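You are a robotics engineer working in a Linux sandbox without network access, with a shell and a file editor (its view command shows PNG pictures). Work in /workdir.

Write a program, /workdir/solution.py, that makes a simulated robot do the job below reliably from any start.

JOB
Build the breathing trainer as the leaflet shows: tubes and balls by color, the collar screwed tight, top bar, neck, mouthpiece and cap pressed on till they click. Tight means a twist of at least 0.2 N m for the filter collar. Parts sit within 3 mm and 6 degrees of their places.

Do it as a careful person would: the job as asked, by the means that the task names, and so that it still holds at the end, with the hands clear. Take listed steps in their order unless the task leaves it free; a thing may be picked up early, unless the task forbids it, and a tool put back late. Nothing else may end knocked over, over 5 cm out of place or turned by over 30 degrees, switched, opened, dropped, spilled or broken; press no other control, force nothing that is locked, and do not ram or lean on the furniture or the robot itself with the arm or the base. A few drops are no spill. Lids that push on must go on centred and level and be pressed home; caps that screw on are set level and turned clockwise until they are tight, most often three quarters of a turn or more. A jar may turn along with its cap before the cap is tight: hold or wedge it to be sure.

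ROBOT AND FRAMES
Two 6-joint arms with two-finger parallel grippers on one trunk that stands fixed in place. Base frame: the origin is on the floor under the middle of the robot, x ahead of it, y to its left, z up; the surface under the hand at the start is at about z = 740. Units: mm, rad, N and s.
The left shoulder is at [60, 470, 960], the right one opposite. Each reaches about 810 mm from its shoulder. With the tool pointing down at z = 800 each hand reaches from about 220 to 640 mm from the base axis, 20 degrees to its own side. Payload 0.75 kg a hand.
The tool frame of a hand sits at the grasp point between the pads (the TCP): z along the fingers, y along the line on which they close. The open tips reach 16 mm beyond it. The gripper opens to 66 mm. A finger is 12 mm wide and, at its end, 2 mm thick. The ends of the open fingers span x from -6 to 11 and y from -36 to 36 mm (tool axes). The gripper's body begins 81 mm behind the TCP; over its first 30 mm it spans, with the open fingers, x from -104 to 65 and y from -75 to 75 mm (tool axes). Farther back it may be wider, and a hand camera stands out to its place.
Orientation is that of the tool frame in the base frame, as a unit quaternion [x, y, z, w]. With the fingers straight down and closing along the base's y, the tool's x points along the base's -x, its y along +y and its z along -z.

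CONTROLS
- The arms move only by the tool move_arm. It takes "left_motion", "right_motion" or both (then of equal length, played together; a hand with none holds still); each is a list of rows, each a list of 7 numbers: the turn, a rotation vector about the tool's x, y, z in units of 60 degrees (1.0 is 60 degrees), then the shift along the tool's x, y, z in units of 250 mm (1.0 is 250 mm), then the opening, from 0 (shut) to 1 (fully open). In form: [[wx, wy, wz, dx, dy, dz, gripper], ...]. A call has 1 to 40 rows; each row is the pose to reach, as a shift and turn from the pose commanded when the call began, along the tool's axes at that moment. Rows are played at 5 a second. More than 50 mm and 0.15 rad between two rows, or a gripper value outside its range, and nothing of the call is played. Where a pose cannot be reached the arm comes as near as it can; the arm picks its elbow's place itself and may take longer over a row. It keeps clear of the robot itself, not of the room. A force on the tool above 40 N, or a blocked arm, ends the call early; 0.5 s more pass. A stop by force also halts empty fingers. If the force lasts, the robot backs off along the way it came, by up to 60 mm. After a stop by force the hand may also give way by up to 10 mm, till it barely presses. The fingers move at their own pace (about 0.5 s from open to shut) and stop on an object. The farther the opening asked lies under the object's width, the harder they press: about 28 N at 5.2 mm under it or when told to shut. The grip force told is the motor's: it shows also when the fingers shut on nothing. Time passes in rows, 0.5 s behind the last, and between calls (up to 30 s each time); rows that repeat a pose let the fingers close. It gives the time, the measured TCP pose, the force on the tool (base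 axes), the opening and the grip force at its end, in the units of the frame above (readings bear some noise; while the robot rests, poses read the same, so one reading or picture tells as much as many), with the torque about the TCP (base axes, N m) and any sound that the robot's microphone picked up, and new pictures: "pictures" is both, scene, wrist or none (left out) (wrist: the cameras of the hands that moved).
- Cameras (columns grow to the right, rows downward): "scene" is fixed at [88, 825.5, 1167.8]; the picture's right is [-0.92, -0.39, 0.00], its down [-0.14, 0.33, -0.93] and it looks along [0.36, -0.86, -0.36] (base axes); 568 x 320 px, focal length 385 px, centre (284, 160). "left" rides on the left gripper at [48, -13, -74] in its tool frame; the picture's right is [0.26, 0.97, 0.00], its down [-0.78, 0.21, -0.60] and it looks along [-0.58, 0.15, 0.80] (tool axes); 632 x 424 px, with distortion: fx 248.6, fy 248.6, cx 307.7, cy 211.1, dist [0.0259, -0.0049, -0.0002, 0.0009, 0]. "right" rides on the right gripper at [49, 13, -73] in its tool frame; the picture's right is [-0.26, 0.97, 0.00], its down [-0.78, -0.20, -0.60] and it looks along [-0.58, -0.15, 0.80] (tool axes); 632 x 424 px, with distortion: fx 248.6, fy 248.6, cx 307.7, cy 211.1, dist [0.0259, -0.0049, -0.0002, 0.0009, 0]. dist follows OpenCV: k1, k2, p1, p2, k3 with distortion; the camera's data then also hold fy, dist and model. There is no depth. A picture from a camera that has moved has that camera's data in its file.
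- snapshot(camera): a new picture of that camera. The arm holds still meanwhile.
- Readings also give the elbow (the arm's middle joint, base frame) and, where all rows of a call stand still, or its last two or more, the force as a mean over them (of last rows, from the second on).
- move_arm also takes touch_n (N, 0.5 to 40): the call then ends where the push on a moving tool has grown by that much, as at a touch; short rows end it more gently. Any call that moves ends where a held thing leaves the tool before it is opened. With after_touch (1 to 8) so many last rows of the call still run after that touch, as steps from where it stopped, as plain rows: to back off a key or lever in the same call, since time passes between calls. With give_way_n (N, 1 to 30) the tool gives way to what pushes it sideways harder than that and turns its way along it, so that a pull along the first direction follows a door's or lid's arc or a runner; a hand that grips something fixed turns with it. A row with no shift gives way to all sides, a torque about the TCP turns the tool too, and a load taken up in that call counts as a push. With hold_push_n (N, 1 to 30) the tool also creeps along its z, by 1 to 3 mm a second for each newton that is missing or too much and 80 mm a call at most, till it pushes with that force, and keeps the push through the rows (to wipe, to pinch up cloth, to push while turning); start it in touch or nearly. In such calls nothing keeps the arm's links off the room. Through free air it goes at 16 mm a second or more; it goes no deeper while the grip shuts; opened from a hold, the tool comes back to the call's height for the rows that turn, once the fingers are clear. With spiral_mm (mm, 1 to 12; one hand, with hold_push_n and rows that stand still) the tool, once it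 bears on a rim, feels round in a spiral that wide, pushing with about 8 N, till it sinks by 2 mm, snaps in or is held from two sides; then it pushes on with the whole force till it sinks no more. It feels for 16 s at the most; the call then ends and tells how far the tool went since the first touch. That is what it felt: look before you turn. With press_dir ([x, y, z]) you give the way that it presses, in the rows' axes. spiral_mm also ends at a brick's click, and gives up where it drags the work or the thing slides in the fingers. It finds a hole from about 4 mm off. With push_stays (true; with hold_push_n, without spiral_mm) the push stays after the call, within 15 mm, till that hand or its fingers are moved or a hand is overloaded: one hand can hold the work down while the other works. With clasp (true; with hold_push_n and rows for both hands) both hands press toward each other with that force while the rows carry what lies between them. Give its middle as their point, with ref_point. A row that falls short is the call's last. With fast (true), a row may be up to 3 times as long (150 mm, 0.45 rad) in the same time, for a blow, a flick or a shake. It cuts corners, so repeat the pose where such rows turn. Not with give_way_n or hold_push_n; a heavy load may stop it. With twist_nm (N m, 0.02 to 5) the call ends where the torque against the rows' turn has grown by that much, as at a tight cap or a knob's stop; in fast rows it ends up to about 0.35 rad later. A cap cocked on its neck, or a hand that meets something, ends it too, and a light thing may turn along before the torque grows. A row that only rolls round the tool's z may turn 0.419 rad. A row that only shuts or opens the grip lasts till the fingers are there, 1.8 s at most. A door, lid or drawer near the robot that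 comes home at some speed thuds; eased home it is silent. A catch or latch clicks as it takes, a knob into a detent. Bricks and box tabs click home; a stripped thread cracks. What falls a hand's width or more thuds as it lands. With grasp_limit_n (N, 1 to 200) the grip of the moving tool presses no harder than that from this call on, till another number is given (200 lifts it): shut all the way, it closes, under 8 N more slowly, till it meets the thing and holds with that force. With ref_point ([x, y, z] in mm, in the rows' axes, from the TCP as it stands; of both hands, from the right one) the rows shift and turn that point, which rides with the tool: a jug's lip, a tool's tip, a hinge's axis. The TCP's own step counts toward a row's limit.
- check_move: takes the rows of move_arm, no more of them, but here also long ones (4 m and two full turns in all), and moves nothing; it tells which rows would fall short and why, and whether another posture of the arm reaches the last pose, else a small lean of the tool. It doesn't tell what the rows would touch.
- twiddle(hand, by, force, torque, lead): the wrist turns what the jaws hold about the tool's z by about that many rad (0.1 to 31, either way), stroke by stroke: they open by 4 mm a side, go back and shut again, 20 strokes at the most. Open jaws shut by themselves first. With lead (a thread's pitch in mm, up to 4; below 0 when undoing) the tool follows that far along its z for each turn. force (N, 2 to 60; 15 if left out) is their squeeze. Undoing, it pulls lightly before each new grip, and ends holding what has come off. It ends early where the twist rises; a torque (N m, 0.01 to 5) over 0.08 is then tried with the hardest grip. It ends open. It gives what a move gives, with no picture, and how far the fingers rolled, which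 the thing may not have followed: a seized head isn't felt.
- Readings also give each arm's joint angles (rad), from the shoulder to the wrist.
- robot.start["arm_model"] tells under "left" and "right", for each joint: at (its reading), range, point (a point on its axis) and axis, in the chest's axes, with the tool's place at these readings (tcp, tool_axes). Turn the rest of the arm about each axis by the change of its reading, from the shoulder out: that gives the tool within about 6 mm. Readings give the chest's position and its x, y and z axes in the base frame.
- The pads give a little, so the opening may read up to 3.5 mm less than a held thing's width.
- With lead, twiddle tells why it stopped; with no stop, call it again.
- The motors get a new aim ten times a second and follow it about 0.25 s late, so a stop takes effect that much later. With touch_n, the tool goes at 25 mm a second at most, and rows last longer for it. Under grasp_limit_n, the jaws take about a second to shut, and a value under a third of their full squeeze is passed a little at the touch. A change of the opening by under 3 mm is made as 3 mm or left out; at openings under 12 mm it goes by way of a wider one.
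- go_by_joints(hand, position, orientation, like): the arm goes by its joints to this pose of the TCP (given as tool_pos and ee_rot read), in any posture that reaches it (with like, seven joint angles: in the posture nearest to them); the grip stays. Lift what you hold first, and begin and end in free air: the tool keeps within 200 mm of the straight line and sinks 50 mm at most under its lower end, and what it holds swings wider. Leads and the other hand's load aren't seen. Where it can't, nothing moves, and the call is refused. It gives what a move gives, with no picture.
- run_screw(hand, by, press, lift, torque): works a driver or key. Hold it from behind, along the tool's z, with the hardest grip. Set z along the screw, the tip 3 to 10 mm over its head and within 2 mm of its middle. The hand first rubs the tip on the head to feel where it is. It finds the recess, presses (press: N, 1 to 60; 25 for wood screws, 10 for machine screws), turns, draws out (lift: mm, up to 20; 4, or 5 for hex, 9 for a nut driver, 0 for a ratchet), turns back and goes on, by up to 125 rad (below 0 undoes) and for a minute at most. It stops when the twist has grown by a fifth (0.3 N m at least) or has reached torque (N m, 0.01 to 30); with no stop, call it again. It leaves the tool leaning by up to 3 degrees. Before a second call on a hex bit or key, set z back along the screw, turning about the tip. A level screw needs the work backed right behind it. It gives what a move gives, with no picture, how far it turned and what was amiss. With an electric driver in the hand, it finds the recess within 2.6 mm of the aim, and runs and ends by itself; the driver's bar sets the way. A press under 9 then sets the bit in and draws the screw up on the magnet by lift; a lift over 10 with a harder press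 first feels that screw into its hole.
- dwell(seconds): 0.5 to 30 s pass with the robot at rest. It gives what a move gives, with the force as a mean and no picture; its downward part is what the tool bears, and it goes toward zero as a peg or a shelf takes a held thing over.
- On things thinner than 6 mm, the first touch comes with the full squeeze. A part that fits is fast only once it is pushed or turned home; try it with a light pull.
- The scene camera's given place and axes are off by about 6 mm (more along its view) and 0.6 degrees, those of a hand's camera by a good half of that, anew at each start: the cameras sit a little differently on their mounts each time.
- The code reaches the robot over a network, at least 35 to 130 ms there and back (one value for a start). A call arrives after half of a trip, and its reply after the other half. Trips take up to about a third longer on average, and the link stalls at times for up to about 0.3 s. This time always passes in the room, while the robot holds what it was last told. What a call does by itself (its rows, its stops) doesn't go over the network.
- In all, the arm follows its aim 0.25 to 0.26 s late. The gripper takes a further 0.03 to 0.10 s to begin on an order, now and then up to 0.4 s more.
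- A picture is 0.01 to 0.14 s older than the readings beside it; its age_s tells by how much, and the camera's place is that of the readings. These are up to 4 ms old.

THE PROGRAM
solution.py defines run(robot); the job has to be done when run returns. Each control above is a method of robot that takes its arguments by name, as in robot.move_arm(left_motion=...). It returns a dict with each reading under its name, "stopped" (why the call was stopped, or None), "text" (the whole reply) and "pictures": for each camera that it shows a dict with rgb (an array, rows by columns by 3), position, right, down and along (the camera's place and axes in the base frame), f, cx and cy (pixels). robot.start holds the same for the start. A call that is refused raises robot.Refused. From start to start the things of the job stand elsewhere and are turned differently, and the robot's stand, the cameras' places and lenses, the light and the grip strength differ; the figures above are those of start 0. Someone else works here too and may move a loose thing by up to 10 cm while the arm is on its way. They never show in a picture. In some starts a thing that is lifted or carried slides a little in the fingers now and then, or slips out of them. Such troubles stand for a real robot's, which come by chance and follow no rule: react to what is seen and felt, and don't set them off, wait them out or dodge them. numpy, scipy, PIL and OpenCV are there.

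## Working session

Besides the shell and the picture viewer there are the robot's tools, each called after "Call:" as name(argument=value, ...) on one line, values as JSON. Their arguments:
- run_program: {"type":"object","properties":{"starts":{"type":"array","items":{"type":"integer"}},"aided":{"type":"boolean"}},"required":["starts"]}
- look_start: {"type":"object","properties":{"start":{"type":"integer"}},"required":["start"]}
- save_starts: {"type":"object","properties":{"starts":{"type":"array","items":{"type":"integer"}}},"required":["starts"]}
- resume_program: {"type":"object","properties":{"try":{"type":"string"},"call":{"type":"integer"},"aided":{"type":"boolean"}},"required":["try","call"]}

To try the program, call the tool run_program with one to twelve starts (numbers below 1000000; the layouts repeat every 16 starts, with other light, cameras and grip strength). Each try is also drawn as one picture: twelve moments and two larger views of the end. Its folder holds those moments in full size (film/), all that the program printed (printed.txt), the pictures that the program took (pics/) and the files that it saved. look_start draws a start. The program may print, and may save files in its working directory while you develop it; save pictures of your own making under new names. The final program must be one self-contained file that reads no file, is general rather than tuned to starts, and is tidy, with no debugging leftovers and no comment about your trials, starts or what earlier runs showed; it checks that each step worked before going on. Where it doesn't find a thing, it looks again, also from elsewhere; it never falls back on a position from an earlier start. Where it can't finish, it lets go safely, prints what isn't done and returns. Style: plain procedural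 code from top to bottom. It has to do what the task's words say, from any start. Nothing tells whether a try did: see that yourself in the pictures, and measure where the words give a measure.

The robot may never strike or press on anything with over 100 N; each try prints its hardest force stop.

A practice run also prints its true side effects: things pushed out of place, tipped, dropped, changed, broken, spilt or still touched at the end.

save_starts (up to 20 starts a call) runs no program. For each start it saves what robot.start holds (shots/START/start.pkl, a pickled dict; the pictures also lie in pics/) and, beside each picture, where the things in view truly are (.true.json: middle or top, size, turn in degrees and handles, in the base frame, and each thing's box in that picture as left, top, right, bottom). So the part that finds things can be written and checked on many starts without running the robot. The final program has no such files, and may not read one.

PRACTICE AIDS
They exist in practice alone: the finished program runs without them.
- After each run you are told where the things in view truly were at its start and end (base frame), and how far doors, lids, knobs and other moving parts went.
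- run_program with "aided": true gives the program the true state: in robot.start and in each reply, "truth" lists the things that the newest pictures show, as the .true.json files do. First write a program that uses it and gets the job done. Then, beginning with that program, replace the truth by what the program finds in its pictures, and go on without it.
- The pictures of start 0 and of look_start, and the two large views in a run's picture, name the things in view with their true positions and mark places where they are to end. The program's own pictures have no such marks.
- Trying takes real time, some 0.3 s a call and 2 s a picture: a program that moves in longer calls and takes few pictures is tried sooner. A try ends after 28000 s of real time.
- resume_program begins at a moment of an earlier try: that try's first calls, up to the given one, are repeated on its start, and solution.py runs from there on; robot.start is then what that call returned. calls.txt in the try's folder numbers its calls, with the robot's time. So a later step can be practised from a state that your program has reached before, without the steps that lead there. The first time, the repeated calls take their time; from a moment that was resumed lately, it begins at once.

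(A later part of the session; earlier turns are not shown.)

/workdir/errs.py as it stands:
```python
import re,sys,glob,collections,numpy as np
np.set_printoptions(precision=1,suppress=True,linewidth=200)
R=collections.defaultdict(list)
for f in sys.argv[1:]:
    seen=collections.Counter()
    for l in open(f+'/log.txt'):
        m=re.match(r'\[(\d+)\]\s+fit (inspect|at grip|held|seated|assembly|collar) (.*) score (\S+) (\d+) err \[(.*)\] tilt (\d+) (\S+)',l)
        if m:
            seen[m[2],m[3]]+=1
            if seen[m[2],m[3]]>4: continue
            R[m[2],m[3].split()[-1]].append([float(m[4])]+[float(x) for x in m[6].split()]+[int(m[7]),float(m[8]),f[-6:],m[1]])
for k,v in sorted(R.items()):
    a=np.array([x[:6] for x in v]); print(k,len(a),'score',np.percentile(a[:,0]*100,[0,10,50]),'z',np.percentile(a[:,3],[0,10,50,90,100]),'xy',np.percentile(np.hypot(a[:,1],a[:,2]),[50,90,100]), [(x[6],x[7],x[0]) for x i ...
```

Call:
run_program(starts=[57,58,65,67,69,70,71,76,78,68], aided=true)

```text
start 57: the program ran to its end; ended at 1163 s after 547 calls; force stops 0; side effects: none; picture: runs/022_start57/film.png
truly, at the start (base frame, mm): trainer base middle [444.0, 21.0, 807.0], turned -2.0 degrees; red banded tube middle [547.0, 257.0, 759.0], turned -88.0 degrees; red float ball middle [354.0, 207.0, 758.0], turned -160.0 degrees; yellow banded tube middle [445.0, 235.0, 798.0], turned -90.0 degrees; yellow float ball middle [309.0, 443.0, 752.0], turned -144.0 degrees; green banded tube middle [445.0, 345.0, 798.0], turned -90.0 degrees; green float ball middle [342.0, 286.0, 758.0], turned 172.0 degrees; pleated filter middle [318.0, -272.0, 753.0], turned 31.0 degrees; top bar middle [290.0, 285.0, 757.0], turned -90.0 degrees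; filter collar middle [405.0, -105.0, 765.0], turned -145.0 degrees; ribbed neck middle [371.0, -235.0, 757.0], turned 12.0 degrees; mouthpiece middle [340.0, -100.0, 763.0], turned -90.0 degrees; dust cap middle [294.0, -135.0, 755.0], turned 46.0 degrees; trainer board middle [370.0, 80.0, 745.0], turned -90.0 degrees; green school t-shirt middle [678.0, 444.0, 772.0], its own corners (two of the hem, then the upper outer ends) [[599.0, 440.0, 741.0], [671.0, 448.0, 741.0], [727.0, 346.0, 741.0], [623.0, 521.0, 741.0]], the middle of its top edge [762.0, 421.0, 745.0], 20% lying open; trainer leaflet middle [717.0, 70.0, 873.0], turned -84.0 degrees
truly, at the end (base frame, mm): trainer base middle [287.0, 54.0, 808.0], turned -52.0 degrees; red banded tube middle [287.0, 109.0, 818.0], turned 37.0 degrees; red float ball middle [287.0, 109.0, 778.0], turned -167.0 degrees; yellow banded tube middle [314.0, 74.0, 818.0], turned -111.0 degrees; green banded tube middle [340.0, 40.0, 818.0], turned -120.0 degrees; green float ball middle [340.0, 40.0, 778.0], turned 134.0 degrees; top bar middle [313.0, 75.0, 876.0], turned -52.0 degrees; filter collar middle [300.0, -19.0, 789.0], turned 31.0 degrees; ribbed neck middle [371.0, -236.0, 757.0], turned 14.0 degrees; mouthpiece middle [339.0, -100.0, 763.0], turned -90.0 degrees; dust cap middle [293.0, -135.0, 755.0], turned 46.0 degrees; trainer board middle [369.0, 80.0, 745.0], turned -90.0 degrees
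Trying again, since no hand can take the neck
Trying again, since no hand can take the neck
Trying again, since no hand can take the neck
Trying again, since no hand can take the neck
Trying again, since no hand can take the neck
Trying again, since no hand can take the neck
Not in place: neck, mouthpiece, cap

start 58: the program ran to its end; ended at 1086 s after 542 calls; force stops 0; side effects: none; picture: runs/022_start58/film.png
truly, at the start (base frame, mm): trainer base middle [336.0, 1.0, 808.0], turned 105.0 degrees; red banded tube middle [583.0, 212.0, 792.0], turned -127.0 degrees; red float ball middle [451.0, 161.0, 758.0], turned -171.0 degrees; yellow banded tube middle [515.0, 158.0, 798.0], turned 62.0 degrees; yellow float ball middle [398.0, 300.0, 760.0], turned -91.0 degrees; green banded tube middle [488.0, 287.0, 798.0], turned 25.0 degrees; green float ball middle [418.0, 204.0, 758.0], turned -76.0 degrees; pleated filter middle [403.0, -252.0, 759.0], turned -53.0 degrees; top bar middle [309.0, 217.0, 757.0], turned 109.0 degrees; filter collar middle [482.0, -117.0, 765.0], turned 82.0 degrees; ribbed neck middle [411.0, -347.0, 752.0], turned -95.0 degrees; mouthpiece middle [368.0, -144.0, 763.0], turned -91.0 degrees; dust cap middle [290.0, -209.0, 755.0], turned 19.0 degrees; trainer board middle [400.0, 35.0, 745.0], turned -91.0 degrees
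truly, at the end (base frame, mm): trainer base middle [346.0, 6.0, 808.0], turned -33.0 degrees; red banded tube middle [327.0, 58.0, 818.0], turned -150.0 degrees; red float ball middle [326.0, 59.0, 778.0], turned 170.0 degrees; yellow banded tube middle [364.0, 35.0, 818.0], turned 46.0 degrees; yellow float ball middle [363.0, 34.0, 778.0], turned -123.0 degrees; top bar middle [364.0, 34.0, 876.0], turned 148.0 degrees; filter collar middle [383.0, -59.0, 789.0], turned -105.0 degrees; ribbed neck middle [383.0, -59.0, 831.0], turned 27.0 degrees
The trainer is built.

start 65: the program ran to its end; ended at 1295 s after 661 calls; force stops 0; side effects: none; picture: runs/022_start65/film.png
truly, at the start (base frame, mm): trainer base middle [589.0, 85.0, 806.0], turned 179.0 degrees; red banded tube middle [662.0, 295.0, 792.0], turned 118.0 degrees; red float ball middle [436.0, 215.0, 758.0], turned 13.0 degrees; yellow banded tube middle [579.0, 223.0, 798.0], turned 20.0 degrees; yellow float ball middle [473.0, 375.0, 758.0], turned 51.0 degrees; green banded tube middle [527.0, 345.0, 798.0], turned 1.0 degrees; green float ball middle [465.0, 290.0, 760.0], turned -90.0 degrees; pleated filter middle [309.0, -245.0, 753.0], turned 175.0 degrees; top bar middle [390.0, 285.0, 757.0], turned -90.0 degrees; filter collar middle [507.0, -72.0, 765.0], turned -59.0 degrees; ribbed neck middle [419.0, -288.0, 752.0], turned -96.0 degrees; mouthpiece middle [440.0, -100.0, 763.0], turned -90.0 degrees; dust cap middle [362.0, -142.0, 755.0], turned 76.0 degrees; trainer board middle [470.0, 80.0, 745.0], turned -90.0 degrees; green school t-shirt middle [778.0, 444.0, 772.0], its own corners (two of the hem, then the upper outer ends) [[699.0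, 440.0, 741.0], [771.0, 448.0, 741.0], [827.0, 346.0, 741.0], [723.0, 521.0, 741.0]], the middle of its top edge [862.0, 421.0, 745.0], 20% lying open
truly, at the end (base frame, mm): trainer base middle [377.0, 62.0, 808.0], turned -74.0 degrees; red banded tube middle [396.0, 114.0, 818.0], turned 60.0 degrees; red float ball middle [395.0, 113.0, 778.0], turned -32.0 degrees; yellow banded tube middle [409.0, 71.0, 818.0], turned -6.0 degrees; green banded tube middle [421.0, 30.0, 818.0], turned -43.0 degrees; green float ball middle [420.0, 29.0, 778.0], turned -118.0 degrees; top bar middle [410.0, 71.0, 876.0], turned -73.0 degrees; filter collar middle [363.0, -11.0, 789.0], turned -115.0 degrees; ribbed neck middle [363.0, -11.0, 831.0], turned -161.0 degrees; mouthpiece middle [363.0, -11.0, 873.0], turned -82.0 degrees; dust cap middle [363.0, -11.0, 886.0], turned 136.0 degrees
The trainer is built.

start 67: the program ran to its end; ended at 1430 s after 699 calls; force stops 0; side effects: none; picture: runs/022_start67/film.png
truly, at the start (base frame, mm): trainer base middle [496.0, 80.0, 808.0], turned -90.0 degrees; red banded tube middle [654.0, 283.0, 792.0], turned 96.0 degrees; red float ball middle [465.0, 235.0, 760.0], turned -90.0 degrees; yellow banded tube middle [647.0, 214.0, 755.0], turned 90.0 degrees; yellow float ball middle [402.0, 427.0, 752.0], turned -102.0 degrees; green banded tube middle [565.0, 329.0, 798.0], turned 126.0 degrees; green float ball middle [502.0, 238.0, 758.0], turned 97.0 degrees; pleated filter middle [505.0, -216.0, 759.0], turned 176.0 degrees; top bar middle [390.0, 285.0, 757.0], turned -90.0 degrees; filter collar middle [501.0, -85.0, 765.0], turned 140.0 degrees; ribbed neck middle [428.0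, -178.0, 758.0], turned -48.0 degrees; mouthpiece middle [419.0, -102.0, 758.0], turned 93.0 degrees; dust cap middle [312.0, -120.0, 749.0], turned 85.0 degrees; trainer board middle [470.0, 80.0, 745.0], turned -90.0 degrees
truly, at the end (base frame, mm): trainer base middle [369.0, 50.0, 808.0], turned -64.0 degrees; top bar middle [400.0, 65.0, 876.0], turned -64.0 degrees; filter collar middle [367.0, -24.0, 789.0], turned -90.0 degrees; ribbed neck middle [367.0, -24.0, 831.0], turned -135.0 degrees; mouthpiece middle [367.0, -24.0, 873.0], turned 165.0 degrees; dust cap middle [367.0, -24.0, 886.0], turned -11.0 degrees
The trainer is built.

start 69: the program ran to its end; ended at 1559 s after 703 calls; force stops 0; side effects: none; picture: runs/022_start69/film.png
truly, at the start (base frame, mm): trainer base middle [389.0, -19.0, 808.0], turned 1.0 degrees; red banded tube middle [617.0, 176.0, 755.0], turned 90.0 degrees; red float ball middle [395.0, 109.0, 758.0], turned -137.0 degrees; yellow banded tube middle [495.0, 135.0, 798.0], turned -90.0 degrees; yellow float ball middle [415.0, 245.0, 760.0], turned -90.0 degrees; green banded tube middle [495.0, 245.0, 798.0], turned -90.0 degrees; green float ball middle [452.0, 169.0, 758.0], turned -87.0 degrees; pleated filter middle [530.0, -300.0, 759.0], turned 42.0 degrees; top bar middle [340.0, 185.0, 757.0], turned -90.0 degrees; filter collar middle [544.0, -202.0, 765.0], turned 37.0 degrees; ribbed neck middle [524.0, -408.0, 752.0], turned -90.0 degrees; mouthpiece middle [460.0, -187.0, 758.0], turned -96.0 degrees; dust cap middle [369.0, -263.0, 755.0], turned -116.0 degrees; trainer board middle [420.0, -20.0, 745.0], turned -90.0 degrees
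truly, at the end (base frame, mm): trainer base middle [374.0, -26.0, 808.0], turned -22.0 degrees; red banded tube middle [346.0, 21.0, 818.0], turned 113.0 degrees; red float ball middle [346.0, 21.0, 778.0], turned 142.0 degrees; yellow banded tube middle [387.0, 5.0, 818.0], turned -121.0 degrees; yellow float ball middle [386.0, 5.0, 778.0], turned -116.0 degrees; green banded tube middle [428.0, -11.0, 818.0], turned -111.0 degrees; top bar middle [387.0, 6.0, 876.0], turned 159.0 degrees; filter collar middle [422.0, -82.0, 789.0], turned 41.0 degrees; ribbed neck middle [422.0, -82.0, 831.0], turned 27.0 degrees
The trainer is built.

start 70: the program ran to its end; ended at 1933 s after 975 calls; force stops 0; side effects: none; picture: runs/022_start70/film.png
truly, at the start (base frame, mm): trainer base middle [496.0, -20.0, 808.0], turned -90.0 degrees; red banded tube middle [644.0, 156.0, 767.0], turned -76.0 degrees; red float ball middle [444.0, 110.0, 758.0], turned -90.0 degrees; yellow banded tube middle [525.0, 136.0, 798.0], turned -172.0 degrees; yellow float ball middle [489.0, 284.0, 758.0], turned 100.0 degrees; green banded tube middle [581.0, 240.0, 798.0], turned 28.0 degrees; green float ball middle [465.0, 190.0, 760.0], turned -90.0 degrees; pleated filter middle [530.0, -401.0, 753.0], turned -102.0 degrees; top bar middle [390.0, 185.0, 757.0], turned -90.0 degrees; filter collar middle [552.0, -175.0, 765.0], turned -37.0 degrees; ribbed neck middle [487.0, -309.0, 758.0], turned -131.0 degrees; mouthpiece middle [420.0, -163.0, 758.0], turned -136.0 degrees; dust cap middle [335.0, -225.0, 753.0], turned -126.0 degrees; trainer board middle [470.0, -20.0, 745.0], turned -90.0 degrees
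truly, at the end (base frame, mm): trainer base middle [404.0, -20.0, 808.0], turned -41.0 degrees; red banded tube middle [393.0, 34.0, 818.0], turned 23.0 degrees; red float ball middle [394.0, 35.0, 778.0], turned -10.0 degrees; yellow banded tube middle [428.0, 5.0, 818.0], turned 172.0 degrees; yellow float ball middle [428.0, 5.0, 778.0], turned 73.0 degrees; green banded tube middle [460.0, -23.0, 818.0], turned 44.0 degrees; green float ball middle [460.0, -22.0, 778.0], turned -49.0 degrees; top bar middle [427.0, 5.0, 876.0], turned -41.0 degrees; filter collar middle [432.0, -89.0, 789.0], turned 142.0 degrees; ribbed neck middle [432.0, -89.0, 831.0], turned -99.0 degrees; mouthpiece middle [432.0, -89.0, 873.0], turned -118.0 degrees; dust cap middle [433.0, -89.0, 886.0], turned -80.0 degrees
Trying again, since the top bar does not go home
The trainer is built.

start 71: the program ran to its end; ended at 1251 s after 626 calls; force stops 0; side effects: none; picture: runs/022_start71/film.png
truly, at the start (base frame, mm): trainer base middle [386.0, 99.0, 807.0], turned -174.0 degrees; red banded tube middle [556.0, 281.0, 798.0], turned -9.0 degrees; red float ball middle [465.0, 235.0, 760.0], turned -90.0 degrees; yellow banded tube middle [663.0, 199.0, 756.0], turned 87.0 degrees; yellow float ball middle [440.0, 385.0, 758.0], turned 3.0 degrees; green banded tube middle [545.0, 345.0, 798.0], turned -90.0 degrees; green float ball middle [465.0, 290.0, 760.0], turned -90.0 degrees; pleated filter middle [630.0, -248.0, 753.0], turned -114.0 degrees; top bar middle [390.0, 285.0, 757.0], turned -90.0 degrees; filter collar middle [495.0, -82.0, 765.0], turned -118.0 degrees; ribbed neck middle [448.0, -288.0, 752.0], turned -133.0 degrees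; mouthpiece middle [403.0, -110.0, 758.0], turned -42.0 degrees; dust cap middle [303.0, -122.0, 749.0], turned 39.0 degrees; trainer board middle [470.0, 80.0, 745.0], turned -90.0 degrees
truly, at the end (base frame, mm): trainer base middle [370.0, 49.0, 808.0], turned -64.0 degrees; red banded tube middle [382.0, 102.0, 818.0], turned -33.0 degrees; yellow banded tube middle [401.0, 64.0, 818.0], turned -126.0 degrees; green banded tube middle [420.0, 24.0, 818.0], turned -126.0 degrees; top bar middle [401.0, 63.0, 876.0], turned -64.0 degrees; filter collar middle [368.0, -26.0, 789.0], turned 50.0 degrees; ribbed neck middle [368.0, -26.0, 831.0], turned -157.0 degrees
The trainer is built.

start 76: the program ran to its end; ended at 1255 s after 650 calls; force stops 0; side effects: none; picture: runs/022_start76/film.png
truly, at the start (base frame, mm): trainer base middle [478.0, 65.0, 808.0], turned -170.0 degrees; red banded tube middle [661.0, 257.0, 792.0], turned -3.0 degrees; red float ball middle [461.0, 216.0, 758.0], turned -32.0 degrees; yellow banded tube middle [517.0, 236.0, 798.0], turned 3.0 degrees; yellow float ball middle [478.0, 351.0, 758.0], turned -144.0 degrees; green banded tube middle [567.0, 345.0, 798.0], turned 136.0 degrees; green float ball middle [493.0, 293.0, 758.0], turned -156.0 degrees; pleated filter middle [346.0, -184.0, 759.0], turned 29.0 degrees; top bar middle [385.0, 289.0, 757.0], turned -90.0 degrees; filter collar middle [553.0, -102.0, 765.0], turned -87.0 degrees; ribbed neck middle [475.0, -276.0, 752.0], turned -104.0 degrees; mouthpiece middle [480.0, -69.0, 758.0], turned -115.0 degrees; dust cap middle [350.0, -120.0, 755.0], turned -99.0 degrees; trainer board middle [467.0, 85.0, 745.0], turned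 -90.0 degrees
truly, at the end (base frame, mm): trainer base middle [370.0, 54.0, 808.0], turned -64.0 degrees; red banded tube middle [382.0, 109.0, 818.0], turned -50.0 degrees; yellow banded tube middle [402.0, 69.0, 818.0], turned -22.0 degrees; yellow float ball middle [402.0, 69.0, 778.0], turned -179.0 degrees; green banded tube middle [420.0, 29.0, 818.0], turned 94.0 degrees; top bar middle [401.0, 69.0, 876.0], turned -63.0 degrees; filter collar middle [369.0, -20.0, 789.0], turned -92.0 degrees; ribbed neck middle [369.0, -20.0, 831.0], turned -137.0 degrees; mouthpiece middle [369.0, -20.0, 873.0], turned 157.0 degrees; dust cap middle [369.0, -20.0, 886.0], turned 153.0 degrees
The trainer is built.

start 78: the program ran to its end; ended at 1081 s after 510 calls; force stops 0; side effects: none; picture: runs/022_start78/film.png
truly, at the start (base frame, mm): trainer base middle [472.0, -47.0, 808.0], turned -143.0 degrees; red banded tube middle [652.0, 180.0, 792.0], turned 91.0 degrees; red float ball middle [510.0, 167.0, 758.0], turned 12.0 degrees; yellow banded tube middle [643.0, 104.0, 792.0], turned -150.0 degrees; yellow float ball middle [625.0, 349.0, 752.0], turned 72.0 degrees; green banded tube middle [559.0, 238.0, 798.0], turned 171.0 degrees; green float ball middle [439.0, 195.0, 758.0], turned -161.0 degrees; pleated filter middle [508.0, -386.0, 753.0], turned -97.0 degrees; top bar middle [390.0, 185.0, 757.0], turned -90.0 degrees; filter collar middle [592.0, -191.0, 765.0], turned -70.0 degrees; ribbed neck middle [407.0, -309.0, 758.0], turned -172.0 degrees; mouthpiece middle [413.0, -214.0, 758.0], turned -64.0 degrees; dust cap middle [317.0, -243.0, 749.0], turned 118.0 degrees; trainer board middle [470.0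, -20.0, 745.0], turned -90.0 degrees
truly, at the end (base frame, mm): trainer base middle [417.0, 17.0, 808.0], turned -89.0 degrees; red banded tube middle [451.0, 62.0, 818.0], turned -32.0 degrees; red float ball middle [452.0, 63.0, 778.0], turned 13.0 degrees; yellow banded tube middle [451.0, 18.0, 818.0], turned 102.0 degrees; yellow float ball middle [451.0, 17.0, 778.0], turned -161.0 degrees; green banded tube middle [452.0, -26.0, 818.0], turned 127.0 degrees; pleated filter middle [508.0, -386.0, 753.0], turned -97.0 degrees; top bar middle [390.0, 182.0, 757.0], turned -89.0 degrees; filter collar middle [592.0, -191.0, 765.0], turned -70.0 degrees; ribbed neck middle [407.0, -309.0, 758.0], turned -172.0 degrees; mouthpiece middle [413.0, -214.0, 758.0], turned -64.0 degrees; dust cap middle [317.0, -243.0, 749.0], turned 118.0 degrees
Trying again, since the red tube does not go home
Trying again, since the left arm does not reach
Trying again, since the left arm does not reach
Trying again, since the left arm does not reach
Trying again, since the left arm does not reach
Trying again, since the left arm does not reach
Trying again, since the left arm does not reach
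Not in place: top bar, filter, collar, neck, mouthpiece, cap

start 68: the program ran to its end; ended at 1541 s after 719 calls; force stops 0; side effects: none; picture: runs/022_start68/film.png
truly, at the start (base frame, mm): trainer base middle [337.0, 24.0, 807.0], turned -21.0 degrees; red banded tube middle [612.0, 203.0, 792.0], turned 159.0 degrees; red float ball middle [441.0, 171.0, 758.0], turned -49.0 degrees; yellow banded tube middle [622.0, 146.0, 755.0], turned 86.0 degrees; yellow float ball middle [428.0, 339.0, 758.0], turned -134.0 degrees; green banded tube middle [619.0, 290.0, 755.0], turned -87.0 degrees; green float ball middle [450.0, 243.0, 758.0], turned 167.0 degrees; pleated filter middle [575.0, -284.0, 751.0], turned -100.0 degrees; top bar middle [340.0, 235.0, 757.0], turned -90.0 degrees; filter collar middle [557.0, -161.0, 763.0], turned -8.0 degrees; ribbed neck middle [541.0, -352.0, 752.0], turned 142.0 degrees; mouthpiece middle [444.0, -124.0, 758.0], turned -62.0 degrees; dust cap middle [387.0, -214.0, 755.0], turned -43.0 degrees; trainer board middle [420.0, 30.0, 745.0], turned -90.0 degrees
truly, at the end (base frame, mm): trainer base middle [338.0, 12.0, 808.0], turned -53.0 degrees; red banded tube middle [338.0, 68.0, 818.0], turned 131.0 degrees; yellow banded tube middle [365.0, 33.0, 818.0], turned 8.0 degrees; yellow float ball middle [365.0, 33.0, 778.0], turned 174.0 degrees; green banded tube middle [391.0, -2.0, 818.0], turned 53.0 degrees; green float ball middle [391.0, -1.0, 778.0], turned 130.0 degrees; top bar middle [365.0, 33.0, 876.0], turned -53.0 degrees; filter collar middle [351.0, -61.0, 789.0], turned 9.0 degrees
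The green ball is seen neither in its place nor elsewhere
The trainer is built.
```

```bash
cd /workdir; grep -h "MOVE\|TROUBLE\|found\|lack" runs/022_start57/log.txt | cut -c1-150| head -60
```

```text
[43] found red tube 0.79 [-3.5  0.5 -1.9] False 86
[43] found yellow tube 0.77 [-3.6  1.8 -1. ] True 0
[43] found green tube 0.47 [-1.5  1.8 -0.3] True 0
[43] found red ball 0.9 [-3.3  0.6 -0.8] True 0
[43] found yellow ball 0.71 [-2.   0.7 -0.9] True 0
[43] found green ball 0.83 [-2.8  1.  -0.9] True 0
[43] found top bar 0.62 [-3.3  2.   0.6] True 0
[43] found filter 0.78 [-4.8 -1.  -0.7] True 0
[43] found collar 0.71 [-4.5 -1.5 -0.2] True 0
[43] found neck 0.59 [-4.2 -0.2 -3.5] False 103
[43] found mouthpiece 0.63 [-4.5 -0.9  0.1] True 0
[43] found cap 0.81 [-4.5 -0.7 -0.1] True 0
[43] MOVE base left 0.13 False [316.  76. 746.]
[70] MOVE yellow tube left 0.02 True [316.5  75.2 765.3]
[95] MOVE green tube left 0.02 True [344.1  42.  764.9]
[121] MOVE red tube left 7.44 False [385.  171.  761.9]
[136] MOVE red tube left 4.76 False [411. 276. 746.]
[150] MOVE red tube left 0.03 True [287.5 109.3 765.4]
[175] MOVE red ball left 2.08 True [289.2 110.7 865.4]
[194] MOVE yellow ball left 2.21 True [317.   76.6 865.3]
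[211] MOVE green ball left 2.13 True [344.9  42.2 864.9]
[245] MOVE top bar left 1.21 True [317.   76.  862.8]
[274] MOVE filter right 2.63 True [305.5 -18.  770.8]
[293] MOVE collar right 0.02 True [305.7 -19.2 777.3]
[467] MOVE neck right 5.33 False [ 351. -189.  746.]
[469] TROUBLE no hand can take the neck
[484] TROUBLE no hand can take the neck
[499] TROUBLE no hand can take the neck
[514] TROUBLE no hand can take the neck
[529] TROUBLE no hand can take the neck
[544] TROUBLE no hand can take the neck
```

```bash
cd /workdir && grep -v "fit sight\|found" runs/022_start78/log.txt | cut -c1-170| awk '/MOVE red tube/{f=1} f' | head -120
```

```text
[72] MOVE red tube left 5.65 True [445.2  61.8 766.2]
[74]   fit inspect red tube score 0.53 82 err [-6.7  0.5  0.4] tilt 0 0
[77]   fit at grip red tube score 0.58 79 err [-6.7  0.5  0.9] tilt 0 0
[77]      moved [ 0.1  0.3  0.5  0.3 -0.2  0. ]
[80]   grip 29.4 33.3
[84]   fit held red tube score 0.8 48 err [-6.8  4.7 -0.6] tilt 2 1
[84]      slid [-3.3  0.1 -0.8 -0.1 -1.9 -0. ] 29.0
[84]   fit assembly base score 0.63 326 err [-5.4  1.8  0.1] tilt 0 0
[86]   fit held red tube score 0.82 47 err [-6.   4.6 -1.4] tilt 0 2
[86]      slid [-0.5  0.  -0.1 -0.  -0.3 -0. ] 29.0
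[86]   fit assembly base score 0.63 320 err [-5.1  1.8  0.1] tilt 0 0
[91]   lowered [ 2.7 -3.   8.5] [-1.1, 0.6, 5.4]
[92]   tried [ 2.3 -2.4  8. ] [1.5, -2.1, 1.2]
[94]   fit held red tube score 0.79 54 err [-6.1  4.1 -0.6] tilt 1 1
[94]      slid [-1.2  0.1 -0.7 -0.1 -1.1 -0.1] 29.0
[94]   fit assembly base score 0.64 325 err [-5.2  1.7  0.5] tilt 0 0
[96]   fit held red tube score 0.83 46 err [-5.3  4.4 -1.4] tilt 1 3
[96]      slid [-0.   0.   0.1 -0.   0.  -0. ] 29.0
[96]   fit assembly base score 0.65 321 err [-4.6  2.1  0.1] tilt 0 0
[102]   lowered [ 2.4 -4.1  8.4] [3.0, -2.5, 6.6]
[103]   tried [ 1.8 -3.4  8.5] [-1.1, 2.1, 2.5]
[105]   fit held red tube score 0.86 51 err [-6.3  5.  -1. ] tilt 0 2
[105]      slid [ 0.2  0.  -0.1  0.   0.  -0. ] 29.0
[105]   fit assembly base score 0.64 325 err [-4.9  2.5 -0.4] tilt 0 0
[107]   fit held red tube score 0.82 48 err [-6.   3.8 -0.7] tilt 0 2
[107]      slid [-0.1  0.  -0.   0.  -0.1  0. ] 29.0
[107]   fit assembly base score 0.65 319 err [-4.8  1.5  0.6] tilt 0 0
[109]   lowered [ 1.2 -4.1  7.7] [2.9, -1.3, 8.3]
[110]   tried [ 1.1 -4.8  7.8] [-0.9, -0.1, 2.3]
[112]   fit held red tube score 0.77 46 err [-6.5  3.8 -1.2] tilt 0 2
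[112]      slid [ 0.   0.  -0.  -0.  -0.2 -0. ] 29.0
[112]   fit assembly base score 0.67 318 err [-5.7  2.2 -0.7] tilt 0 0
[114]   fit held red tube score 0.73 49 err [-7.1  4.  -0.4] tilt 0 2
[114]      slid [ 0.2  0.   0.1 -0.   0.1 -0. ] 29.0
[114]   fit assembly base score 0.65 335 err [-5.6  2.2 -0.1] tilt 0 0
[120]   lowered [ 2.1 -3.2  9. ] [-1.0, 1.5, 4.2]
[121]   tried [ 1.6 -4.2  8.8] [3.3, -1.5, 4.2]
[123]   fit held red tube score 0.76 50 err [-7.1  3.6 -1.7] tilt 0 2
[123]      slid [0.1 0.  0.1 0.  0.1 0. ] 29.0
[123]   fit assembly base score 0.63 328 err [-5.4  2.  -0.2] tilt 0 0
[125]   fit held red tube score 0.78 47 err [-5.9  4.1 -0.1] tilt 0 2
[125]      slid [-0.1  0.  -0.  -0.  -0.1 -0. ] 29.0
[125]   fit assembly base score 0.66 320 err [-5.   2.   0.3] tilt 0 0
[127]   lowered [ 2.1 -3.5  8.1] [-1.3, 1.3, 3.9]
[128]   tried [ 2.4 -2.7  8.9] [-2.4, 1.8, 1.0]
[129] TROUBLE the red tube does not go home
[134]   fit held red tube score 0.55 54 err [-8.8  1.3  1.9] tilt 0 1
[134]      slid [-0.4 -0.  -1.1  0.1 -0.6  0. ] 29.0
[153] CHECK ['red tube', 'yellow tube', 'green tube'] 0 real 1218 cpu 151 MB 340 sim 352.0
[153] MOVE red tube left 3.46 True [445.8  61.  766.1]
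[156]   fit inspect red tube score 0.54 80 err [-7.   0.3  0.1] tilt 0 0
[156] MOVE red tube left 4.88 False [436. 330. 740.]
[158]   fit inspect red tube score 0.66 133 err [-4.1  1.7 -0.1] tilt 0 0
[162]   fit at grip red tube score 0.77 167 err [-4.7  1.   1.8] tilt 0 0
[162]      moved [-0.4 -0.8  1.9 -0.1 -0.2  0. ]
[163]   grip 29.7 33.2
[166]   fit held red tube score 0.7 123 err [-7.2  0.8 -0.7] tilt 0 0
[166]      slid [ 0.3  0.6 -0.2 -0.2 -0.   0.2] 29.7
[170] CHECK ['red tube', 'yellow tube', 'green tube'] 0 real 1302 cpu 160 MB 340 sim 402.8
[170] MOVE red tube left 0.49 True [445.8  61.  766.1]
[172]   fit inspect red tube score 0.64 106 err [-5.5  1.5  0.1] tilt 0 0
[175]   fit at grip red tube score 0.76 139 err [-6.1  2.2 -0.1] tilt 0 0
[175]      moved [-0.5  0.7 -0.2 -0.  -0.1 -0. ]
[176]   grip 29.0 33.2
[179]   fit held red tube score 0.82 90 err [-6.6  0.3 -0.5] tilt 0 0
[179]      slid [-0.2  0.7 -0.1 -0.4 -0.1  0.1] 29.0
[179]   fit assembly base score 0.82 200 err [-5.5  0.1 -0.1] tilt 0 0
[181]   fit held red tube score 0.83 90 err [-5.3  0.5 -0.4] tilt 0 0
[181]      slid [-0.1  0.   0.1 -0.1 -0.   0. ] 29.0
[181]   fit assembly base score 0.81 204 err [-5.2  0.6  0.1] tilt 0 0
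[190]   lowered [ 0.7 -1.   1. ] [-2.1, 1.1, -0.8]
[191]   tried [0.8 0.8 0.8] [-6.4, 5.3, -1.6]
[194]   fit assembly base score 0.74 314 err [-5.2  0.4 -0.3] tilt 0 0
[194]   fit seated red tube score 0.75 93 err [-5.4  0.4  0.1] tilt 0 0
[194]      off seat [ 0.   0.8  0.8  0.3 -0.5  0. ] [[451.0, 62.0, 818.0], [766.0, 870.0], 0]
[194]   on seat red tube [74.]
[194] CHECK ['yellow tube', 'green tube'] 1 real 1375 cpu 164 MB 340 sim 444.1
[194] MOVE yellow tube left 6.26 False [436. 330. 740.]
[196]   fit inspect yellow tube score 0.79 134 err [-5.6  1.4  0.3] tilt 0 0
[199]   fit at grip yellow tube score 0.79 169 err [-5.4  1.4  1. ] tilt 0 0
[199]      moved [ 0.2 -0.   0.7 -0.   0.  -0. ]
[202]   grip 29.7 32.8
[205]   fit held yellow tube score 0.73 125 err [-7.4  1.3 -1. ] tilt 0 0
[205]      slid [ 0.6  0.1  0.2 -0.1  0.2  0. ] 29.7
[209] CHECK ['yellow tube', 'green tube'] 1 real 1458 cpu 184 MB 340 sim 490.6
[209] MOVE yellow tube left 1.09 True [446.   17.9 765.4]
[211]   fit inspect yellow tube score 0.76 105 err [-5.7  1.4  0.3] tilt 0 0
[214]   fit at grip yellow tube score 0.81 139 err [-6.6  1.5  0.4] tilt 0 0
[214]      moved [-0.9 -0.   0.1 -0.1 -0.  -0. ]
[217]   grip 29.4 33.3
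[218]   route lack 7.41 [  0.   0.   0. 100.   0. -90.] [ 6.2 23.4 12.3]
[220]   fit held yellow tube score 0.82 101 err [-5.2  0.1 -0. ] tilt 0 1
[220]      slid [ 0.9  0.2 -0.  -0.1  0.3  0. ] 29.4
[220]   fit assembly base score 0.69 334 err [-4.8  0.8  0.1] tilt 0 0
[222]   fit held yellow tube score 0.83 104 err [-6.2 -0.2 -0.4] tilt 0 0
[222]      slid [ 0.1  0.1 -0.  -0.   0.   0. ] 29.4
[222]   fit assembly base score 0.67 341 err [-5.2  0.3 -0. ] tilt 0 0
[226]   lowered [-1.1  0.9  0.2] [-3.8, 5.6, -1.9]
[227]   tried [-1.2  0.1  1.4] [-6.8, 6.6, -1.7]
[230]   fit assembly base score 0.63 402 err [-5.1  0.9 -0.2] tilt 0 0
[230]   fit seated yellow tube score 0.76 108 err [-4.9 -0.2 -0.4] tilt 0 0
[230]      off seat [ 0.2 -0.2  0.1  0.6  0.2 -0. ] [[450.0, 18.0, 818.0], [766.0, 870.0], 0]
[230]   on seat yellow tube [75.]
[230] CHECK ['green tube'] 2 real 1534 cpu 191 MB 340 sim 530.5
[230] MOVE green tube left 1.76 True [446.6 -26.  765.8]
[232]   fit inspect green tube score 0.62 124 err [-5.2  0.4  0.4] tilt 0 0
[235]   fit at grip green tube score 0.61 159 err [-5.   1.5  1. ] tilt 0 0
[235]      moved [-0.   1.1  0.6 -0.   0.2 -0. ]
[236]   grip 29.4 32.9
[237]   route lack 7.98 [  0.   0.   0. 100.   0. -90.] [ 6.  23.5 12.5]
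[239]   fit held green tube score 0.67 97 err [-6.1 -0.7  0. ] tilt 0 0
[239]      slid [ 0.1  0.3 -0.4 -0.1 -0.2  0. ] 29.4
[239]   fit assembly base score 0.8 166 err [-6.2 -0.   0.2] tilt 0 0
[241]   fit held green tube score 0.7 96 err [-5.7 -0.4  0.1] tilt 1 1
[241]      slid [ 0.1  0.2  0.1 -0.1  0.1  0. ] 29.4
[241]   fit assembly base score 0.78 182 err [-5.9  0.4 -0. ] tilt 1 0
[250]   lowered [ 0.5 -1.5  0.9] [4.8, -5.5, 1.0]
[251]   tried [0.6 1.3 0.7] [3.5, -4.6, 0.1]
[254]   fit assembly base score 0.75 319 err [-5.8  0.8 -0.1] tilt 0 0
[254]   fit seated green tube score 0.77 108 err [-5.  -0.1 -0.5] tilt 0 0
```

```bash
cd /workdir && grep -v "fit sight\|found" runs/022_start78/log.txt | cut -c1-170| awk '/MOVE top bar/{f=1} f' | head -60; grep -h "MOVE base\|MOVE red tube" runs/022_start78/log.txt | head -3; grep "fit " runs/022_start57/log.txt | grep neck
```

```text
[335] MOVE top bar left 1.66 True [445.7  17.7 863.9]
[338]   fit inspect top bar score 0.89 151 err [-6.7  2.4  0.3] tilt 0 0
[341]   fit at grip top bar score 0.84 206 err [-7.1  3.  -0.7] tilt 0 0
[341]      moved [-0.4  0.6 -1.1  0.1 -0.  -0.1]
[343]   grip 37.0 33.2
[344] TROUBLE the left arm does not reach
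[348]   fit held top bar score 0.81 174 err [-7.6  2.9 -1.8] tilt 0 0
[348]      slid [ 0.2  0.2  1.  -0.  -0.2  0.1] 37.0
[366]   on seat green ball [64. 32. 42. 64. 36.  0.]
[366]   on seat yellow ball [68. 70. 69. 68. 70.  0.]
[366]   on seat red ball [63. 67. 66. 69. 69.  0.]
[366]   on seat green tube [75. 71. 68. 66. 72. 78.]
[366]   on seat yellow tube [70. 62. 65. 79. 58. 59.]
[366]   on seat red tube [70. 66. 65. 71. 54. 62.]
[366] CHECK ['top bar'] 6 real 1988 cpu 212 MB 340 sim 777.2
[366] MOVE top bar left 1.66 True [445.5  17.9 864.2]
[369]   fit inspect top bar score 0.86 155 err [-6.3  2.8  1.1] tilt 0 0
[372]   fit at grip top bar score 0.86 207 err [-6.6  2.3 -0. ] tilt 0 0
[372]      moved [-0.4 -0.5 -1.1 -0.   0.2 -0.1]
[374]   grip 37.0 32.9
[375] TROUBLE the left arm does not reach
[379]   fit held top bar score 0.77 176 err [-6.7  3.1 -2. ] tilt 0 0
[379]      slid [ 0.1  0.2  0.7 -0.  -0.4  0. ] 37.0
[397]   on seat green ball [66. 49. 54. 66. 31.  0.]
[397]   on seat yellow ball [68. 70. 69. 68. 70.  0.]
[397]   on seat red ball [64. 68. 66. 69. 69.  0.]
[397]   on seat green tube [77. 68. 70. 66. 70. 77.]
[397]   on seat yellow tube [74. 59. 66. 76. 58. 56.]
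[397]   on seat red tube [73. 65. 67. 71. 57. 63.]
[397] CHECK ['top bar'] 6 real 2098 cpu 218 MB 340 sim 842.4
[397] MOVE top bar left 1.66 True [445.7  18.  864.2]
[400]   fit inspect top bar score 0.87 152 err [-7.4  2.1  0.4] tilt 0 0
[403]   fit at grip top bar score 0.83 201 err [-7.3  2.5 -0.7] tilt 0 0
[403]      moved [ 0.1  0.4 -1.1  0.1 -0.   0. ]
[405]   grip 37.0 32.5
[406] TROUBLE the left arm does not reach
[410]   fit held top bar score 0.72 142 err [-7.3  2.6 -0.8] tilt 0 0
[410]      slid [-0.1  0.  -0.1 -0.1  0.1  0. ] 37.0
[428]   on seat green ball [63. 35. 48. 64. 37.  0.]
[428]   on seat yellow ball [68. 70. 69. 68. 70.  0.]
[428]   on seat red ball [62. 68. 64. 68. 69.  0.]
[428]   on seat green tube [78. 71. 67. 68. 71. 76.]
[428]   on seat yellow tube [71. 60. 68. 75. 56. 61.]
[428]   on seat red tube [68. 63. 67. 72. 56. 61.]
[428] CHECK ['top bar'] 6 real 2209 cpu 224 MB 340 sim 907.3
[428] MOVE top bar left 1.65 True [445.2  17.9 864.3]
[431]   fit inspect top bar score 0.88 151 err [-6.9  2.8  0.6] tilt 0 0
[434]   fit at grip top bar score 0.85 204 err [-7.1  2.5  0.2] tilt 0 0
[434]      moved [-0.2 -0.4 -0.4 -0.1 -0.   0. ]
[437]   grip 37.0 33.3
[438] TROUBLE the left arm does not reach
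[442]   fit held top bar score 0.76 143 err [-6.7  2.3 -0.6] tilt 0 0
[442]      slid [ 0.1  0.   1.1 -0.   0.1  0.2] 37.0
[460]   on seat green ball [64. 44. 51. 62. 38.  0.]
[460]   on seat yellow ball [68. 69. 69. 67. 70.  0.]
[460]   on seat red ball [64. 68. 67. 68. 70.  0.]
[460]   on seat green tube [79. 71. 71. 64. 66. 77.]
[460]   on seat yellow tube [76. 61. 64. 78. 54. 63.]
[460]   on seat red tube [69. 67. 68. 72. 56. 65.]
[460] CHECK ['top bar'] 6 real 2321 cpu 232 MB 340 sim 974.4
[43] MOVE base right 25.64 False [446.  16. 746.]
[72] MOVE red tube left 5.65 True [445.2  61.8 766.2]
[153] MOVE red tube left 3.46 True [445.8  61.  766.1]
[469]   fit inspect neck score 0.33 79 err [-5.4  7.3 -4.9] tilt 99 102
```

```bash
cd /workdir && for s in 57 58 65 67 68 69 70 71 76 78; do echo == $s; awk '/lowered/{print}' runs/022_start$s/log.txt | wc -l; grep -h "MOVE\|lowered\|TROUBLE" runs/022_start$s/log.txt | awk '/MOVE/{name=$3" "$4; n=0} /lowered/{n++; if(n>1) print "  retry", name, n, $0} /TROUBLE/{print}' | cut -c1-120 | head -14; done; python errs.py runs/022* | cut -c1-330
```

```text
== 57
9
[469] TROUBLE no hand can take the neck
[484] TROUBLE no hand can take the neck
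[499] TROUBLE no hand can take the neck
[514] TROUBLE no hand can take the neck
[529] TROUBLE no hand can take the neck
[544] TROUBLE no hand can take the neck
== 58
12
== 65
12
== 67
12
== 68
13
  retry yellow tube 2 [211]   lowered [ 0.7 -0.3  0.1] [-0.7, 0.9, -1.7]
== 69
13
  retry neck right 2 [611]   lowered [1.6 1.6 4. ] [2.5, 3.7, 4.9]
== 70
24
  retry top bar 2 [425]   lowered [ 0.4 -0.6  6.5] [0.2, -1.3, 0.0]
  retry top bar 3 [439]   lowered [ 2.6 -2.4  6.6] [4.7, -6.3, 6.7]
  retry top bar 4 [453]   lowered [ 0.4 -1.4  5.3] [1.8, -1.8, 1.2]
  retry top bar 5 [467]   lowered [ 0.8 -0.   6.5] [-2.5, 3.1, -0.7]
  retry top bar 6 [481]   lowered [ 1.9 -1.6  7.3] [-4.0, 5.6, -0.5]
  retry top bar 7 [490]   lowered [ 1.2 -0.1  7.6] [-1.2, 1.2, -0.2]
[492] TROUBLE the top bar does not go home
  retry top bar 2 [555]   lowered [ 1.9 -2.7  5.9] [3.1, -5.6, 6.9]
  retry top bar 3 [569]   lowered [ 2.  -4.6  6.8] [4.7, -7.7, 5.1]
  retry top bar 4 [583]   lowered [ 1.8 -1.6  6.9] [3.4, -5.8, 5.7]
  retry top bar 5 [595]   lowered [ 1.1 -1.7  7.2] [-0.7, 0.9, 1.4]
  retry top bar 6 [609]   lowered [-0.8 -0.6  2.1] [1.2, -2.6, 1.0]
== 71
12
== 76
13
  retry neck right 2 [525]   lowered [ 0.3 -0.2  2.3] [-2.0, -2.4, 0.2]
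== 78
11
  retry red tube 2 [102]   lowered [ 2.4 -4.1  8.4] [3.0, -2.5, 6.6]
  retry red tube 3 [109]   lowered [ 1.2 -4.1  7.7] [2.9, -1.3, 8.3]
  retry red tube 4 [120]   lowered [ 2.1 -3.2  9. ] [-1.0, 1.5, 4.2]
  retry red tube 5 [127]   lowered [ 2.1 -3.5  8.1] [-1.3, 1.3, 3.9]
[129] TROUBLE the red tube does not go home
[344] TROUBLE the left arm does not reach
[375] TROUBLE the left arm does not reach
[406] TROUBLE the left arm does not reach
[438] TROUBLE the left arm does not reach
[468] TROUBLE the left arm does not reach
[500] TROUBLE the left arm does not reach
('assembly', 'base') 40 score [61. 64. 71.] z [-0.8 -0.2  0.4  1.2  2.8] xy [3.1 4.9 5.7] []
('at grip', 'ball') 36 score [47. 55. 79.] z [-2.5 -2.2 -0.7  0.9  2.1] xy [3.5 6.4 7.3] []
('at grip', 'bar') 14 score [68.  70.7 84.5] z [-2.3 -2.1 -0.6  0.1  0.3] xy [ 6.2  7.7 36.8] []
('at grip', 'base') 11 score [56. 65. 72.] z [-2.6 -1.9 -0.1  1.   2.6] xy [3.2 5.  5.7] []
('at grip', 'cap') 10 score [38.  61.4 76. ] z [-1.3 -0.3  0.8  1.5  2.1] xy [3.8 6.1 7.6] []
('at grip', 'collar') 14 score [24.  70.9 86. ] z [-2.2 -0.6  0.2  1.8  2.1] xy [3.9 6.1 6.4] [('tart69', '330', 0.24)]
('at grip', 'filter') 13 score [45. 50. 71.] z [-2.4 -1.8 -0.3  0.5  1.1] xy [4.6 7.2 8.1] []
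('at grip', 'mouthpiece') 19 score [14.  40.4 59. ] z [-1.2 -0.8  0.5  1.6  2.2] xy [3.9 6.  7.3] [('tart67', '605', 0.34), ('tart69', '625', 0.14)]
('at grip', 'neck') 20 score [ 9.  16.2 38. ] z [-2.6 -1.6  0.6  1.8  2.2] xy [ 3.1  7.1 10.5] [('tart58', '447', 0.33), ('tart65', '546', 0.23), ('tart67', '539', 0.28), ('tart67', '561', 0.09), ('tart68', '553', 0.09), ('tart69', '561', 0.19)]
('at grip', 'tube') 50 score [14.  40.  70.5] z [-3.1 -2.5 -0.6  0.9  1.8] xy [3.2 6.7 7.4] [('tart67', '150', 0.27), ('tart68', '115', 0.14), ('tart68', '171', 0.33), ('tart69', '148', 0.34)]
('collar', 'collar') 36 score [85.  88.  92.5] z [-1.  -0.1  0.6  1.8  2.6] xy [2.9 4.5 5.8] []
('held', 'ball') 66 score [46.  60.  76.5] z [-4.4 -2.3 -0.3  0.9  2.4] xy [3.4 5.4 6.6] []
('held', 'bar') 24 score [28.  46.  76.5] z [-2.  -1.5 -0.7  0.3  1.5] xy [ 4.9 33.3 33.6] [('tart69', '275', 0.28)]
('held', 'base') 11 score [56. 65. 74.] z [-2.7 -2.3 -0.5  0.5  1.8] xy [3.8 6.1 6.4] []
('held', 'cap') 18 score [49.  79.2 86. ] z [-2.6 -0.5  0.8  1.2  1.8] xy [2.8 5.  5.9] []
('held', 'collar') 23 score [72.  73.2 87. ] z [0.  0.4 0.9 2.3 3.1] xy [3.7 5.  6.4] []
('held', 'filter') 22 score [64.  65.1 71.5] z [-3.3 -1.9 -1.1  0.2  1.1] xy [3.2 5.6 6.4] []
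('held', 'mouthpiece') 27 score [26. 57. 65.] z [-1.4 -0.6  0.7  1.8  2.6] xy [3.6 5.2 7. ] [('tart70', '889', 0.26)]
('held', 'neck') 29 score [29.  33.8 45. ] z [-5.3 -2.5  1.3  2.3  2.8] xy [3.2 5.7 6.9] [('tart58', '465', 0.33), ('tart58', '467', 0.33), ('tart68', '572', 0.34), ('tart68', '574', 0.29), ('tart69', '598', 0.35), ('tart70', '845', 0.34)]
('held', 'tube') 80 score [40.  52.9 71.5] z [-5.1 -1.8 -0.5  0.7  1.8] xy [3.6 6.2 8.5] []
('inspect', 'ball') 37 score [40.  60.8 84. ] z [-2.5 -1.4  0.   1.7  2.5] xy [3.4 6.2 7.4] []
('inspect', 'bar') 16 score [71.  73.5 88.5] z [-1.8 -1.1 -0.1  0.7  1.1] xy [ 5.9 20.5 37.4] []
('inspect', 'base') 11 score [59. 67. 72.] z [-2.  -1.5 -0.2  1.6  2.8] xy [3.  4.6 5.3] []
('inspect', 'cap') 11 score [61. 64. 81.] z [-2.2 -1.4  0.6  0.9  1.3] xy [3.8 6.1 6.5] []
('inspect', 'collar') 14 score [41.  45.7 78.5] z [-2.8 -1.8  0.4  0.7  2.4] xy [3.6 6.4 7.4] []
('inspect', 'filter') 13 score [48.  61.6 81. ] z [-1.5 -0.7  0.   0.2  0.4] xy [4.2 6.5 8.3] []
('inspect', 'mouthpiece') 19 score [33.  59.2 71. ] z [-1.3 -0.1  0.9  1.5  1.8] xy [3.8 6.4 7.1] [('tart69', '622', 0.33)]
('inspect', 'neck') 25 score [19. 24. 45.] z [-4.9 -1.8 -0.3  0.4  1. ] xy [ 4.7  8.8 16.9] [('tart57', '469', 0.33), ('tart65', '543', 0.34), ('tart67', '550', 0.22), ('tart67', '558', 0.24), ('tart68', '549', 0.32), ('tart69', '520', 0.19)]
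('inspect', 'tube') 53 score [48.  55.2 69. ] z [-3.2 -1.6  0.   0.7  1.4] xy [3.4 6.7 7.7] []
('seated', 'ball') 30 score [0. 0. 0.] z [-1.3 -1.1 -0.2  0.7  2.1] xy [3.5 5.8 7.4] [('tart57', '194', 0.0), ('tart57', '211', 0.0), ('tart57', '232', 0.0), ('tart58', '176', 0.0), ('tart58', '195', 0.0), ('tart58', '211', 0.0)]
('seated', 'bar') 9 score [55.  74.2 87. ] z [-2.1 -1.2 -0.6  0.7  0.9] xy [3.3 4.7 6.8] []
('seated', 'cap') 8 score [70. 77. 90.] z [-0.1  0.5  1.4  3.1  3.5] xy [3.  5.1 5.1] []
('seated', 'filter') 9 score [71.  72.6 84. ] z [0.4 0.6 2.6 4.2 4.8] xy [3.1 4.9 5.8] []
('seated', 'mouthpiece') 8 score [56.  61.6 74. ] z [0.3 0.4 1.4 5.4 6.2] xy [3.1 4.7 5.2] []
('seated', 'neck') 8 score [43.  45.1 48.5] z [2.3 3.1 4.6 6.4 6.5] xy [3.5 5.1 6.1] []
('seated', 'tube') 30 score [45.  58.3 69. ] z [-1.3 -0.7  0.1  0.9  2. ] xy [3.3 5.  6.6] []
```

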